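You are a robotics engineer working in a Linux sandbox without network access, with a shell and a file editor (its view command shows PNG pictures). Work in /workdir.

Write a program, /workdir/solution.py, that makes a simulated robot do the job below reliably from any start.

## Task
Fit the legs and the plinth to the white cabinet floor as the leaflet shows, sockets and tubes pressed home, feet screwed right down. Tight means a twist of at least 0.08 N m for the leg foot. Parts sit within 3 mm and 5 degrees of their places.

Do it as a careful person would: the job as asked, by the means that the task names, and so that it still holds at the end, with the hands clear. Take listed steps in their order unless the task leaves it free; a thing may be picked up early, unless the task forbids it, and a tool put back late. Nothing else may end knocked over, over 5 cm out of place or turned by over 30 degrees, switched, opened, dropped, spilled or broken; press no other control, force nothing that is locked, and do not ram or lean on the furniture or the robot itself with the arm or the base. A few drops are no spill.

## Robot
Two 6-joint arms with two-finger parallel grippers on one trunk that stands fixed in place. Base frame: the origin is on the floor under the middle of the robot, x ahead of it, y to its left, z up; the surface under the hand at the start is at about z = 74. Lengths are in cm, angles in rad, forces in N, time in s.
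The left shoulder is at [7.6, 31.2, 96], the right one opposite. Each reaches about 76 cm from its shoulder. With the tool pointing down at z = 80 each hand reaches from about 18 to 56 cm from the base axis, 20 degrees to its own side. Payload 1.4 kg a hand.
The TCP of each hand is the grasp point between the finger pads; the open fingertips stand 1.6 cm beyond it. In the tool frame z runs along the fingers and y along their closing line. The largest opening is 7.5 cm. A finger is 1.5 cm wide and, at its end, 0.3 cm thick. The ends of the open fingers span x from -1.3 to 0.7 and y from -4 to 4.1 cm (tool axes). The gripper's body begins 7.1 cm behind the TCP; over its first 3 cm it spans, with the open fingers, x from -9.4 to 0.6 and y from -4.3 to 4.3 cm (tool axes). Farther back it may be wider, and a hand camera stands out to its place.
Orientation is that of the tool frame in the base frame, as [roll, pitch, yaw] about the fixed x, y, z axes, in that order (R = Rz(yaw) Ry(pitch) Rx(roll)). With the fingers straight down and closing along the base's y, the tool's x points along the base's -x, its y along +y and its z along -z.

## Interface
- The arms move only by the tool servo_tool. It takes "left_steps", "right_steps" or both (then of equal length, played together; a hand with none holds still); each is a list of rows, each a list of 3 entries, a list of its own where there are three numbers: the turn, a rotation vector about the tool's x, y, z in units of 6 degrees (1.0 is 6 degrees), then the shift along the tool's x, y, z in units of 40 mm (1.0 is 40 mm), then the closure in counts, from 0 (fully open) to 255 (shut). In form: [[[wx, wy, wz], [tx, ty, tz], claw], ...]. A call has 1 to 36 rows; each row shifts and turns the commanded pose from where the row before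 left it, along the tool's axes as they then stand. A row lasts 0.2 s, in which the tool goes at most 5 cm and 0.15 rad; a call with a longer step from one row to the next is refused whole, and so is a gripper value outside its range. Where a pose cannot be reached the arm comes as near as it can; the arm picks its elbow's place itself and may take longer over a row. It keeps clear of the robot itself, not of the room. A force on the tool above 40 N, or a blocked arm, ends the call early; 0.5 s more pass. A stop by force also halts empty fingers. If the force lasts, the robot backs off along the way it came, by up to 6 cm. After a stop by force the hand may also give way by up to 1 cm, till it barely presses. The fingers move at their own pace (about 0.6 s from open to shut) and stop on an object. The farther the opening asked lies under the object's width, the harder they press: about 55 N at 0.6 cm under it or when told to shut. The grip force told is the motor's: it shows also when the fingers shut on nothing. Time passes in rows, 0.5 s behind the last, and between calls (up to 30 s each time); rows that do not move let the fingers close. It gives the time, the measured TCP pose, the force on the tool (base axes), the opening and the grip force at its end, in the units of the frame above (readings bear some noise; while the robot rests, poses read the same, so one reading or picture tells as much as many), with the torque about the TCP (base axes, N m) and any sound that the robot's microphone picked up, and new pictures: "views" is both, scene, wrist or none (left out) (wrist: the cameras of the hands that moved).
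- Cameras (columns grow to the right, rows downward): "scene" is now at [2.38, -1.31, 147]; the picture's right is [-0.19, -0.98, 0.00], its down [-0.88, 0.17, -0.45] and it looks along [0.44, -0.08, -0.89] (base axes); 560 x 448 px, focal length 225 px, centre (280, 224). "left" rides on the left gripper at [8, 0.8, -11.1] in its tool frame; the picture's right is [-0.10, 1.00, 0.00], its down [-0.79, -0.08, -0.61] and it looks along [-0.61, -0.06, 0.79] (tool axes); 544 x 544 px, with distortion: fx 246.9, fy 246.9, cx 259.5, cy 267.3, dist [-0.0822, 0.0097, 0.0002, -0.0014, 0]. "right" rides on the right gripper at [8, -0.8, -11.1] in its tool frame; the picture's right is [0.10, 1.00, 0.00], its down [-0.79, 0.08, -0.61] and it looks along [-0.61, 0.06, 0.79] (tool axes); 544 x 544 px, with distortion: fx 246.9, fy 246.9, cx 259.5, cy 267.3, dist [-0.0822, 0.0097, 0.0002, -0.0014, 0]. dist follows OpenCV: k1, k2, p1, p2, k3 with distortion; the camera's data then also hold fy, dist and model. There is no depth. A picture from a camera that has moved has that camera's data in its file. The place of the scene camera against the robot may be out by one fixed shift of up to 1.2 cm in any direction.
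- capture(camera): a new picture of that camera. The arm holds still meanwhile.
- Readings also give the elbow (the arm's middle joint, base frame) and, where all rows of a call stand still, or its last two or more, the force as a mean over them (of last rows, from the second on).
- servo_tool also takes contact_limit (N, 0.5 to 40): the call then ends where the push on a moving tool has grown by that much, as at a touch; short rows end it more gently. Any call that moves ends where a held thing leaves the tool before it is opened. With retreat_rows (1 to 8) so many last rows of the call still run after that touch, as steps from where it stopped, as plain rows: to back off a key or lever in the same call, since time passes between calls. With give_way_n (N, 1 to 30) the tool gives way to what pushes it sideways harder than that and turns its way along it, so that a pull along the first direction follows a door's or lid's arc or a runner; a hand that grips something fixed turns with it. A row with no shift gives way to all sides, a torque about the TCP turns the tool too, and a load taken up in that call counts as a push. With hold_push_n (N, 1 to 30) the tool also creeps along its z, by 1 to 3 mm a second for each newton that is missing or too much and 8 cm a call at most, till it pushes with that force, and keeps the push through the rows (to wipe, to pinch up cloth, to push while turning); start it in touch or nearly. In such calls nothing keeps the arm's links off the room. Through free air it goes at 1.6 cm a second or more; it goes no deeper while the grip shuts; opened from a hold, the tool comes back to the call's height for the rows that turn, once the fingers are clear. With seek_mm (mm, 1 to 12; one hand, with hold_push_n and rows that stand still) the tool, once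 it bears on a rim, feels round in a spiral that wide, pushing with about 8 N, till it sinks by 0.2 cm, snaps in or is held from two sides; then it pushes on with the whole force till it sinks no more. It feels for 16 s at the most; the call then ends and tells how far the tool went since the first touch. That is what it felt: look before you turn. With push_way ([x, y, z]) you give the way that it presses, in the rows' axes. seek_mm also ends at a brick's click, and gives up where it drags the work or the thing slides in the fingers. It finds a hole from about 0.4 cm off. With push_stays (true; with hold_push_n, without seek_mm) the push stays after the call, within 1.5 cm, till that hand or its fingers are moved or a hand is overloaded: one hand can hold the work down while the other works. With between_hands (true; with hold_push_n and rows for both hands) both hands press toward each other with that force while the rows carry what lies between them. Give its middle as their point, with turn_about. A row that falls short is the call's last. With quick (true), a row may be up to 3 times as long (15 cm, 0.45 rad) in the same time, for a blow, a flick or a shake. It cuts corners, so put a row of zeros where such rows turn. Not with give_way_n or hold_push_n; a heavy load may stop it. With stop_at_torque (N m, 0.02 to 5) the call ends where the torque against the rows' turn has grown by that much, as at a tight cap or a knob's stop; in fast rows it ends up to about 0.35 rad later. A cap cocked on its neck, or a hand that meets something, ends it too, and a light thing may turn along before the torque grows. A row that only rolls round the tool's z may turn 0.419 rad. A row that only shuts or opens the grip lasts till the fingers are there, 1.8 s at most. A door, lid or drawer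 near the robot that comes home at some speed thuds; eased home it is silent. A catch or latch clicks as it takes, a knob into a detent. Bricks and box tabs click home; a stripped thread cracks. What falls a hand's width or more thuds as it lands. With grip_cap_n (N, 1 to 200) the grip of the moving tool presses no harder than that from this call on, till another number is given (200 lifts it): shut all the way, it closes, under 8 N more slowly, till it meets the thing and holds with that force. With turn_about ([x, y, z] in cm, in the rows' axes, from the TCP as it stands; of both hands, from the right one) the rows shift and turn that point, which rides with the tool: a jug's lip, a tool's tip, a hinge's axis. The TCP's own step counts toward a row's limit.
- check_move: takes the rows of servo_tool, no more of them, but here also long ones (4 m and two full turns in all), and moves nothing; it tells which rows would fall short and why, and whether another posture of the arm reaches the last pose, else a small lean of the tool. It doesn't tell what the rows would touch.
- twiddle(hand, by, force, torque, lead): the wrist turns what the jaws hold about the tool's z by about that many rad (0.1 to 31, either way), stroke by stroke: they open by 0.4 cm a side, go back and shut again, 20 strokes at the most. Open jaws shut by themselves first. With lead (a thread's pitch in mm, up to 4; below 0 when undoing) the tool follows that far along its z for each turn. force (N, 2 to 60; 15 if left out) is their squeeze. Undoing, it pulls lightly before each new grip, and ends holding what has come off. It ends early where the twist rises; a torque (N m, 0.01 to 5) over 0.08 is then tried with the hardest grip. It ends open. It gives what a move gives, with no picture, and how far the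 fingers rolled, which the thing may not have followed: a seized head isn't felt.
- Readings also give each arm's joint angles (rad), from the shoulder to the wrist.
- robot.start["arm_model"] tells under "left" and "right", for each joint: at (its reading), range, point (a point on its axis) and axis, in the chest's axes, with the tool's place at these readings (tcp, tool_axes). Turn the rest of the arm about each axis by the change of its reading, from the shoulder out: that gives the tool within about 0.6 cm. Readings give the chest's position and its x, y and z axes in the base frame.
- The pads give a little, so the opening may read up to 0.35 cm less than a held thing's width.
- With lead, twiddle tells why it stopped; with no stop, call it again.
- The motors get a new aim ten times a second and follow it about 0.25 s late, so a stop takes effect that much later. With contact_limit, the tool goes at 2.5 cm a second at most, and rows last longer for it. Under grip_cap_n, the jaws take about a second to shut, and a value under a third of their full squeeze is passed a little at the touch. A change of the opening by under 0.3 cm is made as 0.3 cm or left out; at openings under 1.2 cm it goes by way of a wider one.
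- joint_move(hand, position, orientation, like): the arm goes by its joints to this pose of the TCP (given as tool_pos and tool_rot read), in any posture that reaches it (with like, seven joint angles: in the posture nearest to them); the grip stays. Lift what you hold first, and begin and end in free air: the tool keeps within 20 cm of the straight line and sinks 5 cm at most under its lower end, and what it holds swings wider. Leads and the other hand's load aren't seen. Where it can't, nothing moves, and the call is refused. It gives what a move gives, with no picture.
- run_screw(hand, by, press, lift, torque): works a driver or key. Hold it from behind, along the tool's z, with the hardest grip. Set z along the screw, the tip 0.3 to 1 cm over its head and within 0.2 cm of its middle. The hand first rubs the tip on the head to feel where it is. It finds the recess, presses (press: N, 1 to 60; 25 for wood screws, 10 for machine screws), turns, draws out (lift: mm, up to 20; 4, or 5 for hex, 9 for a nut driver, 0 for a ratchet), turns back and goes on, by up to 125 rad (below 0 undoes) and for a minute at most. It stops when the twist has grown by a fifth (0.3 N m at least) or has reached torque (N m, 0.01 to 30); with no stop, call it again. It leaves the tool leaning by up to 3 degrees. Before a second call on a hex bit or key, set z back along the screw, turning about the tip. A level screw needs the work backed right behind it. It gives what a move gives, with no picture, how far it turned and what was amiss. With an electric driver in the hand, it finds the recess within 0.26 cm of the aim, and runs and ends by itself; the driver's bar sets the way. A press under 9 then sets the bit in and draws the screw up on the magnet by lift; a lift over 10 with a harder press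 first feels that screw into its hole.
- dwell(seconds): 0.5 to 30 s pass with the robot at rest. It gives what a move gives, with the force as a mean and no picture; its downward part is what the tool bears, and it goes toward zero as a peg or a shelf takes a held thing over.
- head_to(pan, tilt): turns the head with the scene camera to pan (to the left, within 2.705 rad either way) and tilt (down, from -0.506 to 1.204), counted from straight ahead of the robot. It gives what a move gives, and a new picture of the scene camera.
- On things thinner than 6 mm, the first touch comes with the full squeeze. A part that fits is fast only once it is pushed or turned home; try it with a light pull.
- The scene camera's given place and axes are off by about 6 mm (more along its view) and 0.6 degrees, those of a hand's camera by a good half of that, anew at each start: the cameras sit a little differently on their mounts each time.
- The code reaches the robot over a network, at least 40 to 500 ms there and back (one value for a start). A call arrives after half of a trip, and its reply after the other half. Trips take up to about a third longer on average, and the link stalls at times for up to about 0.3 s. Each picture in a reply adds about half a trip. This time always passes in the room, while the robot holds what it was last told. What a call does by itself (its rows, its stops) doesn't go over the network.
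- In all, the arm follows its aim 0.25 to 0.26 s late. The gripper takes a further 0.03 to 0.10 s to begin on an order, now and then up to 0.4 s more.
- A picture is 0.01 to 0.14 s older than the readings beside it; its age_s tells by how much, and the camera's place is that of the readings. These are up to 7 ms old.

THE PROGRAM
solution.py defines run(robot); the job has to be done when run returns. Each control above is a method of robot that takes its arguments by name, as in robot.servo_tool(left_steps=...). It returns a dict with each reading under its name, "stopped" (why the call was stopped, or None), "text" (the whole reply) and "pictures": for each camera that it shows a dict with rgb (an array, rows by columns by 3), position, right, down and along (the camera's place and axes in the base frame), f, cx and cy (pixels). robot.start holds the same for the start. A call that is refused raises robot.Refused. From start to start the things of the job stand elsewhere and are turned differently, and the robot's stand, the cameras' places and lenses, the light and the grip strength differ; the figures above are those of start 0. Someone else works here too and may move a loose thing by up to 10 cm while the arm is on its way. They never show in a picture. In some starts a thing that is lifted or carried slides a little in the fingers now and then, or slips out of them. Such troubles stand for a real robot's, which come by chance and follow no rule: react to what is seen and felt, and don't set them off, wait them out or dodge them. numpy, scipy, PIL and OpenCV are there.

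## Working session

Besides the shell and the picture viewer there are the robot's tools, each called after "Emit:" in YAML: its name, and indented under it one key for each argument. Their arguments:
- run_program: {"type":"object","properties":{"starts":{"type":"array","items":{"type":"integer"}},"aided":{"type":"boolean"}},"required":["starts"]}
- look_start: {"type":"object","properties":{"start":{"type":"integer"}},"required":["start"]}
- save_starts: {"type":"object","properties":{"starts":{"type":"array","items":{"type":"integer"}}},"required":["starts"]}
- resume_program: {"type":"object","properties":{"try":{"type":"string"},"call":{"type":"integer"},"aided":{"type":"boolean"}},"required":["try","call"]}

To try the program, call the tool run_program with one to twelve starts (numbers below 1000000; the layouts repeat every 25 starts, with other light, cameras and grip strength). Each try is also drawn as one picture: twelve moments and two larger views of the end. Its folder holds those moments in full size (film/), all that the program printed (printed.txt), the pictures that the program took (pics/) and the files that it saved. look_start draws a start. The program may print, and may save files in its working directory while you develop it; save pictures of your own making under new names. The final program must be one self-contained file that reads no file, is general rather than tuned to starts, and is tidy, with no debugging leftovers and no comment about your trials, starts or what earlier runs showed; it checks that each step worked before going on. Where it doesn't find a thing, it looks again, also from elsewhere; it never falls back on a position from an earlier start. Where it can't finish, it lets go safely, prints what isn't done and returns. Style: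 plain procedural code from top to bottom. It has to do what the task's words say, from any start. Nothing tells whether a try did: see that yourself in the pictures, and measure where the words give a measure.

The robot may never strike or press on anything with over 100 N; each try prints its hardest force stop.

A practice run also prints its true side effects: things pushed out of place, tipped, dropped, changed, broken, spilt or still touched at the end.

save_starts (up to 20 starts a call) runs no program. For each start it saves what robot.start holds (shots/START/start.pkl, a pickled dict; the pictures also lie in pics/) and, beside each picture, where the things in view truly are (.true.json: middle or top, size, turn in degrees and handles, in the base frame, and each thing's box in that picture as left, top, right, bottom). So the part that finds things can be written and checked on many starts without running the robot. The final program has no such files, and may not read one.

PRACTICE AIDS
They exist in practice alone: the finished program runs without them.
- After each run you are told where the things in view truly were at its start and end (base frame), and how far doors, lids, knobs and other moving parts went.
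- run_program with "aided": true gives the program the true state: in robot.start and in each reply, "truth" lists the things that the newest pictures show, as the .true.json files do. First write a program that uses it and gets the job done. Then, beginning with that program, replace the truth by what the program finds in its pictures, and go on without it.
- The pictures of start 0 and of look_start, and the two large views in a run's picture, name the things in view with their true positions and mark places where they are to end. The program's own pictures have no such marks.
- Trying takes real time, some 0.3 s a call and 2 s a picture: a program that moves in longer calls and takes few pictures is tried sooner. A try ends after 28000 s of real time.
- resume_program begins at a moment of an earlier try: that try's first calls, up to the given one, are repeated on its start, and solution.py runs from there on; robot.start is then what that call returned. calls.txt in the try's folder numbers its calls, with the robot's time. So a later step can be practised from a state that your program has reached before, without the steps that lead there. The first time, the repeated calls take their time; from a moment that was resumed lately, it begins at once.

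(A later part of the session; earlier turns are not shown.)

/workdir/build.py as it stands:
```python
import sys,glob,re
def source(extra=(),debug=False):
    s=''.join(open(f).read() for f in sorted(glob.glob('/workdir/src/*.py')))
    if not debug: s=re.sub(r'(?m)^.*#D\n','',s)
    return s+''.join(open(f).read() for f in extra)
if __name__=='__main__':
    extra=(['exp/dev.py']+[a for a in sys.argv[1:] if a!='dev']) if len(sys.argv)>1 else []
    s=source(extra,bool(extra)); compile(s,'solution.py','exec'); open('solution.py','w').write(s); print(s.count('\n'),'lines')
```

```bash
cd /workdir; ls; ls runs | tail -15; cat exp/e23.py
```

```text
body.py
build.py
cal.py
cal2.py
cal3.py
cy.py
det.py
diag.py
dr.py
dt.py
ed.py
exp
fp.py
ih.py
ih2.py
ih3.py
ih4.py
landstat.py
lg.sh
mdata.py
mem.py
mfeat.py
mk.sh
mock.py
mont.py
mouth.txt
off.py
pics
pl.py
plot.py
poses.pkl
runs
s1.txt
s2.txt
sb.sh
sg.py
shots
show.py
shp.py
shp2.py
simplan.py
solution.py
src
src_bak10
src_bak11
src_bak12
src_bak4
src_bak5
src_bak6
src_bak7
src_bak8
src_bak9
start0
t.py
tw.py
v
watch.py
why.py
zv.py
033_start24
033_start36
033_start48
033_start9
034_start32
034_start50
034_start51
034_start52
034_start53
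034_start57
034_start60
034_start66
034_start68
034_start72
035_start32
import traceback
def run(robot):
    restore(robot, '034_start32', 44)
    t = job.things[-1]; t.seat = 1; t.pose = seats(TUBE, 1)[0]
    job.rakings = 0
    try:
        DEV.most = 5; DEV.limit = 760
        for k, l in steps_left()[:4]: print(persist(k, l))
    except Exception:
        print(traceback.format_exc()[-900:])
```

```bash
cd /workdir; python3 build.py exp/e23.py; wc solution.py; grep -n "def plan_rake" -A75 src/*.py | cut -d- -f3- | head -150
```

```text
2726 lines
  2726  17718 136285 solution.py
src/h_plan.py:299:def plan_rake(arm, tube):
    """The first and last tool pose of the stroke that best rolls a lying tube nearer under the held one."""
    axis = tube.pose[:3, 2] * np.sign(tube.pose[:3, 2] @ to_shoulder(tube))
    behind = np.cross(axis, Z) * np.sign(np.cross(Z, axis) @ to_shoulder(tube))
    along, beyond, slant, roll = (a.ravel() for a in np.meshgrid(
        np.arange(0, 3.1, 0.5), np.arange(0.2, 3.3, 0.3), np.arange(45, 76, 2.5), range(-110, 111, 10)))
    hands, touch = aimed(arm, middle(tube), slant, 0, roll), middle(tube) + np.outer(along, axis)
    ahead = -(hands @ arm.grip)[:, :3, 2]
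    above = unit(np.cross(axis, ahead)) * np.sign(np.cross(axis, behind)[2])
    ends = touch + 2.5 * above + beyond[:, None] * ahead
    rims = ends - 1.6 * above - touch
    lengths = rims @ behind - 0.4
    first = shift(ends - spot(hands @ arm.grip)) @ hands
    last = shift(np.outer(-2 * lengths, behind) + np.outer(0.9 - rims[:, 2], Z)) @ first
    costs = np.where((lengths > 0.3) & (rims[:, 2] > -1.2), 0.1 * along ** 2 - 3 * lengths, np.inf)
    for poses in (first, last):
        costs += 0.3 * (joint_strain(arm, poses) + joint_strain(arm, shift(HOVER * Z) @ poses))
        costs = with_crowding(costs, arm, poses, arm.width, all_but(tube))
    if np.isinf(costs.min()):
        raise Setback("a leg tube lies too far out")
    print('  rake', *(round(float(a[costs.argmin()]), 1) for a in (along, beyond, slant, roll, lengths, costs)), posture(arm, first[costs.argmin()]))  #D
    return first[costs.argmin()], last[costs.argmin()]


def plan_drag(thing):
    """The easiest stroke of the fingertips that moves a far part toward where it can be taken."""
    arm, inward = nearest_arm(thing), to_shoulder(thing)
    edges, others = apply(thing.pose, thing.kind.edges[::3, :3]) + 0.5 * Z, all_but(thing)
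    slant, roll = (a.ravel() for a in np.meshgrid(np.arange(20, 76, 5), [0, -25, 25, -45, 45, -75, 75, -100, 100]))
    best, now = Record(thing=thing, cost=np.inf), hardship(thing, np.eye(4))
    drags = tube_drags if thing.kind is TUBE and abs(thing.pose[2, 2]) < 0.5 else hooking_drags
    for drag in drags(thing, inward) if norm(inward) > 56 else ():
        drawback = 30 + hardship(thing, drag.motions[-2]) - now
        if drawback > min(best.cost, 28) or gaps_to(others, apply(drag.motions[1:], edges), 0).min() < 0.2:
            continue
        moves = (apply(drag.motions, drag.tips) - drag.tips) * (1 + drag.rolls)
        hands = aimed(arm, drag.tips[:, None], slant, 0, roll) @ shift(-1.6 * Z)
        poses = (shift(moves)[:, :, None] @ hands).reshape(len(moves), -1, 4, 4)
        costs = drawback + np.add.outer(drag.drawbacks, (slant / 45) ** 2 + (roll / 60) ** 2).ravel()
        costs[(drag.opening > 0) & (abs(poses[0, :, :3, 1] @ thing.pose[:3, 2]) > 0.4)] = np.inf
        for k, weight in [(0, 0.5), (3, 0.05), (6, 0.05)]:
            costs += weight * (joint_strain(arm, poses[k]) + joint_strain(arm, shift(HOVER * Z) @ poses[k]))
            costs = with_crowding(costs, arm, poses[k], drag.opening, others + [thing] * (k == 0 and not drag.rolls))
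        open_to = np.isfinite(costs)
        if drag.rolls and open_to.any():
            costs[open_to] += np.where(abs(arm_gaps(arm, posture(arm, poses[0, open_to]), 0, [thing])[0] + 0.55) < 0.25, 0, np.inf)
        DEV.pics and costs.size and print('   ', drag.opening, drag.rolls, (spot(drag.motions[-1], middle(thing)) - middle(thing))[:2].round(1), '%.0f %.0f' % (drawback, costs.min()), costs.argmin() // len(slant), slant[costs.argmin() % len(slant)], roll[costs.argmin() % len(slant)])  #D
        if costs.min(initial=np.inf) < min(best.cost, 2.5 * TOUCH_COST):
            best = Record(thing=thing, cost=costs.min(), arm=arm, poses=poses[:, costs.argmin()],
                          motion=drag.motions[-2], opening=drag.opening, rolls=drag.rolls)
    return best
```

Emit:
resume_program:
  try: "034_start32"
  call: 202
  aided: true

```text
start 32: the program ran to its end; ended at 2064 s after 558 calls; force stops 0; side effects: unit clip1 is still touched; picture: runs/036_start32/film.png
truly, at the start (base frame, cm): plinth clip middle [55.3, -69.0, 75.7], turned 0.0 degrees; plinth clip middle [74.2, -49.5, 75.7], turned -155.0 degrees; plinth board middle [54.0, -55.6, 78.9], turned -180.0 degrees; leg socket middle [38.0, 13.6, 75.6], turned 56.0 degrees; leg tube middle [74.5, 10.4, 75.6], turned -141.0 degrees; leg foot middle [61.0, -42.5, 75.7], turned 86.0 degrees; leg socket middle [45.7, 30.8, 75.6], turned -40.0 degrees; leg tube middle [63.6, 10.8, 75.6], turned 154.0 degrees; leg foot middle [38.3, -33.3, 75.7], turned -8.0 degrees; leg socket middle [48.1, 9.1, 75.6], turned -107.0 degrees; leg tube middle [80.6, 20.4, 75.6], turned 112.0 degrees; leg foot middle [36.5, -17.1, 75.7], turned -10.0 degrees; leg socket middle [47.2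, 20.3, 75.6], turned -93.0 degrees; leg tube middle [56.5, 29.7, 75.6], turned 178.0 degrees; leg foot middle [36.1, -47.5, 75.7], turned -141.0 degrees; cabinet floor middle [54.5, -14.0, 74.9], turned -90.0 degrees
truly, at the end (base frame, cm): plinth clip middle [60.3, -24.4, 79.7], turned -91.0 degrees; plinth clip middle [60.3, -3.4, 79.7], turned -90.0 degrees; plinth board middle [54.0, -55.6, 78.9], turned -180.0 degrees; leg socket middle [59.7, -24.4, 76.4], turned 0.0 degrees; leg tube middle [46.0, -24.4, 80.4], turned 41.0 degrees; leg foot middle [61.0, -42.5, 75.7], turned 86.0 degrees; leg socket middle [46.0, -3.4, 76.5], turned 180.0 degrees; leg tube middle [59.7, -24.4, 80.4], turned 129.0 degrees; leg foot middle [38.3, -33.3, 75.7], turned -8.0 degrees; leg socket middle [59.7, -3.4, 76.4], turned -90.0 degrees; leg tube middle [46.0, -3.4, 80.4], turned -23.0 degrees; leg foot middle [36.5, -17.1, 75.7], turned -10.0 degrees; leg socket middle [46.0, -24.4, 76.5], turned 180.0 degrees; leg tube middle [59.7, -3.4, 80.4], turned 126.0 degrees; leg foot middle [36.1, -47.5, 75.7], turned -141.0 degrees; cabinet floor middle [54.5, -13.9, 74.9], turned -90.0 degrees
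```

```bash
cd /workdir; wc runs/036_start32/log.txt; cut -c1-170 runs/036_start32/log.txt | grep -n -i -E "rake|setback|drag|step|None|True|False" | head -80; cat lg.sh
```

```text
  230  3222 17022 runs/036_start32/log.txt
1: 202  542 drag leg tube [20. 24.  2.] by [-2.  2.] turn 0 slant 65 opening 0.0 cost 33
6: 211  567     dragged <-1.2 1.5 -0.1 y129 t90/90>
9: 226  625 drag leg tube [20. 25.  2.] by [-3.  3.] turn 0 slant 65 opening 0.0 cost 32
13: 236  658     dragged <1.8 -2.2 -0.1 y128 t90/90>
17: 255  723 drag leg tube [19. 27.  2.] by [-4.  4.] turn -43 slant 60 opening 0.0 cost 23
21: 263  743     dragged <-3.7 10.6 -0.2 y118 t90/90>
24: 275  785 drag leg tube [18. 27.  2.] by [-7.  2.] turn 0 slant 50 opening 4.3 cost 17
28: 284  811     dragged <8.4 -5.6 -0.1 y119 t90/90>
47: 333  948   rake 0.5 3.2 75.0 -90.0 2.5 -7.5 [-0.18  1.51 -0.74 -0.49  0.05  1.55]
53: 358 1022     raked <-1.6 -1.5 -0.0 y-158 t90/90>
59: 366 1042   rake 0.0 3.2 70.0 -90.0 2.5 -7.6 [-0.2   1.38 -0.57 -0.45  0.05  1.55]
65: 395 1122     raked <-0.5 -0.5 -0.0 y-158 t90/90>
76: 413 1163   SET leg tube 2 fast True v102 0.68 [0.7 -0.6 0.0 | 1.0 -0.3 0.5] <0.0 -1.0 -0.0 y41 t0/0>
77: 413 1163 True
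78: 413 1163 drag leg tube [22. 33.  2.] by [-3. -1.] turn 0 slant 65 opening 0.0 cost 33
83: 422 1188     dragged <1.2 1.6 -0.1 y20 t90/90>
87: 437 1227 drag leg tube [21. 32.  2.] by [-6. -2.] turn 48 slant 60 opening 0.0 cost 27
91: 445 1251     dragged <-10.4 -9.1 -0.1 y25 t90/90>
94: 459 1289 drag leg tube [21. 32.  2.] by [-6. -2.] turn 44 slant 60 opening 0.0 cost 27
96: 461 1299 Setback with leg tube 4: the leg tube is not where it was
99: 475 1336 drag leg tube [21. 32.  2.] by [-6. -2.] turn 44 slant 60 opening 0.0 cost 28
104: 484 1361     dragged <-10.1 -10.7 -0.2 y26 t90/90>
106: 494 1386 drag leg tube [21. 31.  2.] by [-6. -2.] turn 44 slant 60 opening 0.0 cost 28
111: 503 1412     dragged <-11.3 -11.7 -0.3 y28 t90/90>
114: 515 1445 drag leg tube [21. 31.  2.] by [-5. -2.] turn 41 slant 60 opening 0.0 cost 29
118: 523 1465     dragged <-3.6 -7.3 -0.2 y33 t90/90>
121: 540 1526 drag leg tube [20. 31.  2.] by [-7.  1.] turn 0 slant 55 opening 4.3 cost 23
126: 551 1552     dragged <-43.5 6.0 -0.1 y33 t90/90>
129: 561 1589 drag leg tube [19. 31.  2.] by [-7.  1.] turn 0 slant 50 opening 4.3 cost 18
135: 572 1616     dragged <-2.5 -11.4 -0.1 y34 t90/90>
144: 593 1670 Setback with leg tube 4: a move was stopped in row 6 (left hand): the held thing left the tool; the commanded pose is now the measured one
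159: 636 1776   SET leg tube 3 fast True v170 0.82 [0.2 -0.2 -0.2 | 0.8 1.1 0.0] <0.0 -1.0 -0.0 y-23 t0/0>
160: 636 1776 True
175: 671 1862   SET plinth clip 0 fast True v175 0.77 [-0.3 0.5 -0.4 | 0.5 0.1 -2.3] <0.5 -1.0 -0.0 y-91 t0/0>
176: 671 1862 True
177: 671 1862 drag plinth clip [ 20. -35.   2.] by [-3.  3.] turn 0 slant 55 opening 0.0 cost 38
182: 680 1887     dragged <-4.4 6.1 -0.0 y-156 t0/0>
184: 690 1913 drag plinth clip [ 18. -34.   2.] by [-4.  9.] turn 0 slant 45 opening 0.0 cost 16
190: 701 1942     dragged <5.8 -2.5 -0.0 y-155 t0/0>
224:    reply = job.robot.servo_tool(**steps, views="wrist" if picture and count <= 36 else "none",
227:    if DEV.calls > DEV.limit or DEV.setbacks > DEV.most: raise RuntimeError('dev limit')
#!/bin/bash
# lg.sh RUN from to : log lines between calls
awk -v a=$2 -v b=$3 '$1>=a && $1<=b' runs/$1/log.txt | sed -E 's/ +/ /g; s/-0\.0\b/0/g; s/\b0\.0\b/0/g; s/; the commanded.*//; s/Setback with/SB/' | cut -c1-${W:-170} | grep -vE "${X:-^$}"
```

View /workdir/runs/036_start32/film.png

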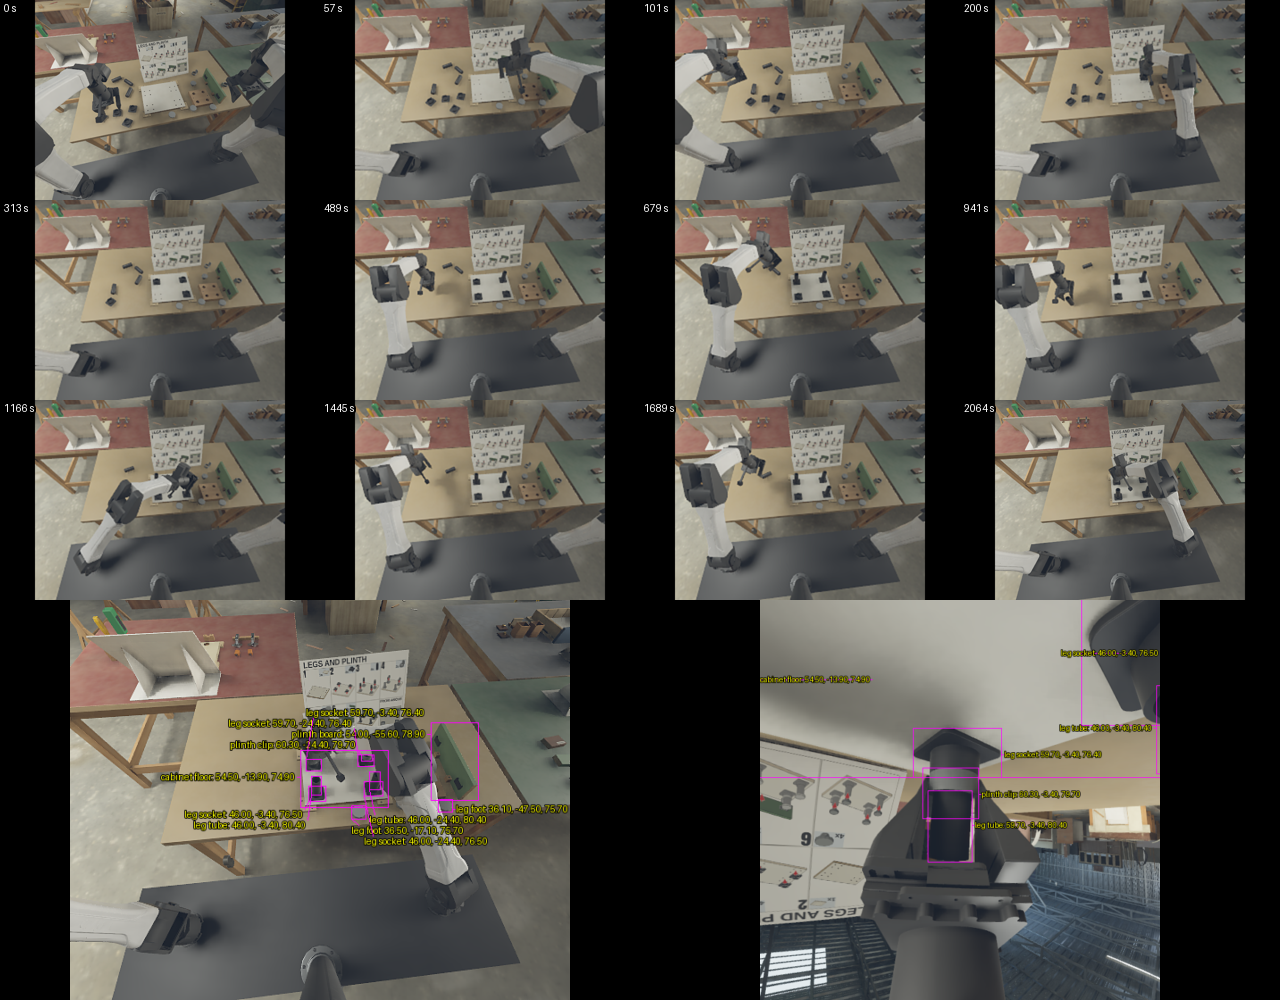

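```bash
cd /workdir; W=200 ./lg.sh 036_start32 325 600
```

```text
 326 935 close v79 0.74 cover 0.54 cal 0 0.84 0 [-2.5 1.3 0 | 0 0 -3.4] <-0.5 0.3 0 y90 t0/0>
 328 940 short [0.5 0.9 2.9 | -0.1 0 0.3]
 330 943 shut 3.09 [0.5 -0.2 -1.0 | -0.2 0.2 0.2]
 333 948 in hand v80 cal 0 0.83 3 0.82 0.83 0.84 ('[1.4 -0.3 -0.9 | -0.5 0 -0.2]', '<0.6 0.2 -0.5 y90 t0/1>')
 333 948 hover slant 0 v80 q [-0.01 0.77 -0.29 1.17 0.01 0.07]
 333 948 rake 0.5 3.2 75.0 -90.0 2.5 -7.5 [-0.18 1.51 -0.74 -0.49 0.05 1.55]
 337 961 landed [1.2 1.3 3.2 | 0.2 -0.1 0.3] [-0.19 1.49 -0.74 -0.43 0.06 1.64]
 338 965 ended [2.2 2.6 2.6 | -0.2 -0.7 0.2] [-0.23 1.29 -0.31 -0.66 0.11 1.62]
 342 977 in hand v81 cal 0 0.84 2 0.90 0.89 0.90 ('[0.4 0.1 -0.5 | 0 0.1 0]', '<1.5 0.6 -1.7 y90 t0/0>')
 356 1017 closer [[22, 37, 2]]
 358 1022 SURVEY v87 [0, 2, 2, 4, 1] mouth [ 0.5 -0.93] [('blo', -8.0, -28.0), ('lea', 21.0, -10.0), ('rac', 0, -41.0)] [-21.44 -64.33]
 358 1022 raked <-1.6 -1.5 0 y-158 t90/90>
 358 1022 take leg tube [-10. 44. 4.] left slant 0 moves 1 cost 6
 360 1031 close v88 0.76 cover 0.51 cal 0 0.84 0 [-2.3 2.4 0 | 0 0 -5.2] <0.7 0.4 0 y90 t0/0>
 363 1037 shut 3.09 [0.4 0.8 0.8 | 0.2 -0.1 -0.1]
 366 1042 in hand v89 cal 0 0.84 0 0.80 0.82 0.82 ('[1.3 -0.4 -1.1 | -0.5 0 -0.2]', '<0.8 0.8 -1.4 y89 t0/1>')
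 366 1042 hover slant 0 v89 q [-0.01 0.75 -0.26 1.17 0. 0.08]
 366 1042 rake 0 3.2 70.0 -90.0 2.5 -7.6 [-0.2 1.38 -0.57 -0.45 0.05 1.55]
 370 1056 landed [0.7 0.2 3.5 | 0 -0.3 -0.1] [-0.21 1.36 -0.56 -0.4 0.06 1.63]
 371 1060 ended [1.5 1.5 2.5 | -0.2 -0.7 0.2] [-0.26 1.18 -0.19 -0.58 0.11 1.61]
 375 1072 in hand v90 cal 0 0.84 1 0.85 0.85 0.85 ('[0.4 0.1 -0.6 | 0 0.1 0]', '<2.0 0.1 -1.5 y90 t0/0>')
 391 1109 closer [[20, 36, 2]]
 395 1122 SURVEY v98 [0, 2, 2, 4, 1] mouth [ 0.5 -0.79] [('blo', -8.0, -28.0), ('lea', 21.0, -10.0), ('rac', 0, -41.0)] [-21.44 -64.33]
 395 1122 raked <-0.5 -0.5 0 y-158 t90/90>
 395 1122 take leg tube [-10. 44. 4.] left slant 60 moves 1 cost 12
 397 1128 close v99 0.56 cover 0.48 cal 0 0.83 0 [-1.1 0.6 -0.5 | 0 0 -11.4] <0.9 -0.4 -0.5 y90 t0/0>
 397 1128 take leg tube [-10. 44. 4.] left slant 60 moves 1 cost 12
 399 1132 close v100 0.74 cover 0.35 cal 0 0.75 1 [-0.1 0.1 -0.1 | 0 0 -1.2] <0.9 -0.3 -0.6 y90 t0/0>
 402 1138 shut 3.08 [0.5 -0.4 -1.3 | -0.1 0 -0.1]
 405 1148 in hand v101 cal 0 0.79 4 0.66 0.68 0.71 ('[0.9 -1.1 -0.4 | 0.3 -0.5 0]', '<-0.5 0.1 0.2 y41 t0/1>')
 405 1148 hover slant 60 v101 q [-0.89 1.1 -0.6 0.09 -0.13 0.15]
 408 1154 land [0. 0.] [ 0.5 -0.1] [0 1.7 -15.9 | 0.5 0.5 0] 
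 409 1156 10N [-0.8 0.3 3.4 | 0.4 0.3 -0.2] 9.3 3.08
 410 1157 16N [0 3.4 0.7 | 0.7 0 0] snap 16.4 3.08
 413 1163 SET leg tube 2 fast True v102 0.68 [0.7 -0.6 0 | 1.0 -0.3 0.5] <0 -1.0 0 y41 t0/0>
 413 1163 True
 413 1163 drag leg tube [22. 33. 2.] by [-3. -1.] turn 0 slant 65 opening 0 cost 33
 413 1163 clear by 2 [-0.26 0.57 1.57]
 416 1174 close v103 0.42 cover 0.73 cal 0 0.00 0 [1.3 0.1 0 | 0 0 0.7] <2.8 -0.7 -0.1 y-158 t90/90>
 418 1178 landed [0.4 -0.1 3.6 | -0.2 -0.1 0] [-0.23 1.59 -1.07 -0.02 0.06 1.36]
 419 1180 pinched 0
 422 1188 dragged <1.2 1.6 -0.1 y20 t90/90>
 422 1188 clear by 1 [0.71 1.68]
 433 1215 closer [[19, 36, 2]]
 437 1227 SURVEY v110 [0, 1, 2, 4, 1] mouth [-1.52] [('blo', -8.0, -28.0), ('lea', 21.0, -10.0), ('rac', 0, -41.0)] [-21.44 -64.33]
 437 1227 drag leg tube [21. 32. 2.] by [-6. -2.] turn 48 slant 60 opening 0 cost 27
 439 1237 close v111 0.32 cover 0.79 cal 0 0.00 0 [0.8 1.6 -0.1 | 0 0 -1.5] <0.7 1.2 -0.1 y20 t90/90>
 441 1242 landed [-0.6 -0.5 1.3 | 0 0.1 0.1] [-0.03 1.51 -0.96 0.03 -0.06 -1.19]
 442 1243 pinched 0
 445 1251 dragged <-10.4 -9.1 -0.1 y25 t90/90>
 455 1277 closer [[19, 35, 2]]
 459 1289 SURVEY v118 [0, 1, 2, 4, 1] mouth [-1.08] [('blo', -8.0, -28.0), ('lea', 21.0, -10.0), ('rac', 0, -41.0)] [-21.44 -64.33]
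 459 1289 drag leg tube [21. 32. 2.] by [-6. -2.] turn 44 slant 60 opening 0 cost 27
 461 1299 close v119 0.30 cover 0.77 cal 0 0.00 0 [-0.3 3.9 -0.2 | 0 0 -2.2] <-1.8 1.2 -0.2 y25 t90/90>
 461 1299 SB leg tube 4: the leg tube is not where it was
 471 1324 closer [[19, 35, 2]]
 475 1336 SURVEY v125 [0, 1, 2, 4, 1] mouth [-1.65] [('blo', -8.0, -28.0), ('lea', 21.0, -10.0), ('rac', 0, -41.0)] [-21.44 -64.33]
 475 1336 drag leg tube [21. 32. 2.] by [-6. -2.] turn 44 slant 60 opening 0 cost 28
 477 1346 close v126 0.31 cover 0.81 cal 0 0.00 0 [-0.4 1.1 -0.2 | 0 0 0] <-0.3 -0.9 -0.2 y25 t90/90>
 479 1351 short [-2.6 0.2 -2.7 | 0.2 0.9 -0.2]
 480 1352 landed [0.6 0 2.3 | -0.1 -0.1 -0.1] [-0.03 1.48 -0.89 -0. -0.07 -1.19]
 481 1354 pinched 0
 484 1361 dragged <-10.1 -10.7 -0.2 y26 t90/90>
 494 1386 SURVEY v131 [0, 1, 2, 4, 1] mouth [1.02] [('blo', -8.0, -28.0), ('lea', 21.0, -10.0), ('rac', 0, -41.0)] [-21.44 -64.33]
 494 1386 drag leg tube [21. 31. 2.] by [-6. -2.] turn 44 slant 60 opening 0 cost 28
 496 1396 close v132 0.34 cover 0.81 cal 0 0.00 0 [-2.3 1.3 -0.3 | 0 0 1.6] <-0.3 -0.1 -0.3 y26 t90/90>
 498 1402 short [-3.5 1.8 -5.4 | 0.1 1.1 0]
 499 1403 landed [-1.1 0.3 -2.7 | 0.2 0.4 0] [-0.04 1.48 -0.88 -0.01 -0.06 -1.18]
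 500 1404 pinched 0
 503 1412 dragged <-11.3 -11.7 -0.3 y28 t90/90>
 513 1438 closer [[19, 35, 2]]
 515 1445 SURVEY v138 [0, 1, 2, 4, 1] mouth [-1.04] [('blo', -8.0, -28.0), ('lea', 21.0, -10.0), ('rac', 0, -41.0)] [-21.44 -64.33]
 515 1445 drag leg tube [21. 31. 2.] by [-5. -2.] turn 41 slant 60 opening 0 cost 29
 517 1451 close v139 0.37 cover 0.78 cal 0 0.00 0 [0.2 0.3 -0.1 | 0 0 -2.7] <-0.6 -1.7 -0.2 y28 t90/90>
 519 1456 landed [-0.8 0.3 -0.2 | 0.1 0.2 -0.1] [-0.04 1.44 -0.81 -0.04 -0.06 -1.18]
 520 1458 pinched 0
 523 1465 dragged <-3.6 -7.3 -0.2 y33 t90/90>
 536 1513 closer [[18, 34, 2]]
 540 1526 SURVEY v146 [0, 1, 2, 4, 1] mouth [-2.04] [('blo', -8.0, -28.0), ('lea', 21.0, -10.0), ('rac', 0, -41.0)] [-21.44 -64.33]
 540 1526 drag leg tube [20. 31. 2.] by [-7. 1.] turn 0 slant 55 opening 4.3 cost 23
 542 1532 close v147 0.64 cover 0.77 cal 0 0.71 5 [0.4 0.7 -0.1 | 0 0 -1.2] <-0.3 -0.7 -0.1 y33 t90/90>
 545 1539 landed [0.8 0.7 1.9 | 0.1 -0.1 0.1] [-0.22 1.34 -0.74 0.08 0.05 0.84]
 546 1542 pinched 2.87
 547 1545 STOP 19 stopped in row 8 (left hand): the held thing left the tool
 551 1552 dragged <-43.5 6.0 -0.1 y33 t90/90>
 559 1582 closer [[16, 35, 2]]
 561 1589 SURVEY v152 [0, 1, 2, 4, 1] mouth [-1.64] [('blo', -8.0, -28.0), ('lea', 21.0, -10.0), ('rac', 0, -41.0)] [-21.44 -64.33]
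 561 1589 drag leg tube [19. 31. 2.] by [-7. 1.] turn 0 slant 50 opening 4.3 cost 18
 563 1595 close v153 0.67 cover 0.79 cal 0 0.74 2 [-0.4 1.6 0 | 0 0 -1.4] <0.7 -1.0 -0.1 y33 t90/90>
 566 1604 short [-1.6 1.6 -2.4 | 0 0.6 0.1]
 567 1605 short [-0.9 1.2 -2.7 | 0 0.5 0]
 568 1606 landed [0.4 -0.4 -1.0 | -0.1 -0.2 -0.1] [-0.22 1.32 -0.76 0.2 0.04 0.84]
 569 1608 pinched 3.11
 572 1616 dragged <-2.5 -11.4 -0.1 y34 t90/90>
 580 1640 closer [[11, 37, 2]]
 584 1651 SURVEY v159 [0, 1, 2, 4, 1] mouth [-2.96] [('blo', -8.0, -28.0), ('lea', 21.0, -10.0), ('rac', 0, -41.0)] [-21.44 -64.33]
 584 1651 take leg tube [13. 33. 2.] left slant 50 moves 2 cost 26
 586 1658 close v160 0.71 cover 0.44 cal 0 0.73 5 [2.0 1.1 0 | 0 0 -0.7] <1.6 -1.2 -0.1 y34 t90/90>
 588 1662 short [-5.0 0.9 -1.0 | 0.1 0.8 0]
 589 1663 short [-3.6 1.0 -5.1 | 0.1 0.8 0]
 591 1666 shut 3.11 [-2.4 0.9 -4.9 | 0.1 0.7 0.1]
 592 1669 STOP 6 stopped in row 6 (left hand): the held thing left the tool
 593 1670 SB leg tube 4: a move was stopped in row 6 (left hand): the held thing left the tool
```

```bash
cd /workdir; grep -n "^def " src/k_job.py src/h_plan.py src/j_hand.py src/z_run.py | cut -d: -f1,2,3 | sed 's/src\///' ; sed -n '/^def rake_nearer/,/^def secure_last_tube/p' src/*.py; sed -n '/^def secure_last_tube/,/^def [a-z_]*(.*):$/p' src/*.py
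```

```text
k_job.py:7:def seats(kind, leg)
k_job.py:11:def feel_in(arm, goal, depth, force)
k_job.py:39:def press(arm, pose, point, forces)
k_job.py:56:def press_in_grip(arm, goal, forces)
k_job.py:61:def set_socket(arm, goal)
k_job.py:66:def set_tube(arm, goal)
k_job.py:71:def set_clip(arm, goal)
k_job.py:78:def set_foot(arm, goal)
k_job.py:84:def inspect(thing, leg, views)
k_job.py:104:def set_part(kind, leg, skill)
k_job.py:117:def press_home(thing)
k_job.py:157:def plan_stroke(foot)
k_job.py:176:def stroke_path(arm, place, grasp, first, last, lead=0.0)
k_job.py:186:def screw_down(foot)
k_job.py:231:def angle_left(foot, turned=0.0)
h_plan.py:12:def gaps_to(things, points, radii)
h_plan.py:27:def berths(things)
h_plan.py:31:def all_but(thing)
h_plan.py:35:def arm_balls(arm, q, opening, loaded)
h_plan.py:48:def arm_gaps(arm, q, opening, things, loaded=False)
h_plan.py:52:def raised(arm, q, height, back)
h_plan.py:63:def detours(arm, goal)
h_plan.py:73:def route(arm, goal)
h_plan.py:93:def ready_fingers(arm, opening)
h_plan.py:105:def rest_posture(arm)
h_plan.py:109:def parked(arm)
h_plan.py:113:def park(arm)
h_plan.py:118:def travel(arm, goal, rest=2, picture=False)
h_plan.py:137:def joint_strain(arm, T)
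h_plan.py:149:def strain(arm, T, rise)
h_plan.py:155:def crowding(arm, T, opening, things)
h_plan.py:163:def with_crowding(costs, arm, T, opening, things)
h_plan.py:171:def reach_costs(kind, places, rise)
h_plan.py:181:def way_stations(thing)
h_plan.py:198:def plan_carry(thing, goals, fitting)
h_plan.py:247:def hardship(thing, motion)
h_plan.py:257:def make_drag(tips, drawbacks, motions, opening=0.0, rolls=False)
h_plan.py:262:def tube_drags(tube, way_in)
h_plan.py:279:def hooking_drags(thing, way_in)
h_plan.py:291:def nearest_arm(thing)
h_plan.py:295:def to_shoulder(thing)
h_plan.py:299:def plan_rake(arm, tube)
h_plan.py:323:def plan_drag(thing)
j_hand.py:3:def load_pose(arm)
j_hand.py:7:def holds(arm)
j_hand.py:11:def take(plan)
j_hand.py:40:def let_go(arm, rise=HOVER)
j_hand.py:49:def hold_over(arm, place, rise)
j_hand.py:57:def put_down(arm, place)
j_hand.py:64:def set_aside(arm)
j_hand.py:74:def drag_nearer(plan)
j_hand.py:102:def bring(kind, goals, allowed=True)
j_hand.py:124:def rake_nearer(arm)
j_hand.py:144:def secure_last_tube()
j_hand.py:154:def push(arm, forces, point, pose=None, picture=False)
j_hand.py:166:def best_aim(misses, stretch)
z_run.py:3:def seated(kind, leg)
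z_run.py:7:def steps_left()
z_run.py:12:def fit_part(kind, leg)
z_run.py:23:def sunk(arm)
z_run.py:29:def free_hands()
z_run.py:45:def recover(kind, leg, thorough)
z_run.py:76:def persist(kind, leg)
z_run.py:92:def work()
z_run.py:108:def run(robot)
def rake_nearer(arm):
    """Roll a tube that lies beyond the fingertips nearer, under another one that is held by its end."""
    end_on = (TUBE.grasps.poses[:, 2, 2] < -0.999) & (TUBE.grasps.poses[:, 2, 3] > 7)
    bring(TUBE, way_stations(loose(TUBE)[0]), np.outer([other is arm for other in job.arms], end_on))
    if not loose(TUBE):
        raise Setback("the far leg tube is not in sight")
    tube = loose(TUBE)[0]
    first, last = plan_rake(arm, tube)
    travel(arm, shift(HOVER * Z) @ first)
    land(arm, first, height=HOVER)
    print('    landed', mmdeg(step_to(first, tool_pose(arm))), arm.motor)  #D
    follow(arm, posture(arm, nudged(first, np.outer(eased(16), step_to(first, last))), -0.1), rest=1, press=1.5)
    print('    ended', mmdeg(step_to(last, tool_pose(arm))), arm.motor)  #D
    tube.pose = shift((spot(last) - spot(first)) * [0.5, 0.5, 0]) @ tube.pose
    follow(arm, upward_path(arm, HOVER), rest=0)
    set_aside(arm)
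    survey([], middle(tube), 11)
    print('    raked', versus(TUBE, tube.pose))  #D


def secure_last_tube():
def secure_last_tube():
    """While there is still another tube to rake with, see that the fingertips can get at the last one."""
    while len(loose(TUBE)) == 2 and job.rakings < 4:
        far = max(loose(TUBE), key=lambda tube: norm(to_shoulder(tube)))
        if norm(to_shoulder(far)) < 72 or plan_drag(far).cost < 35:
            return
        job.rakings += 1
        rake_nearer(nearest_arm(far))


def push(arm, forces, point, pose=None, picture=False):
```

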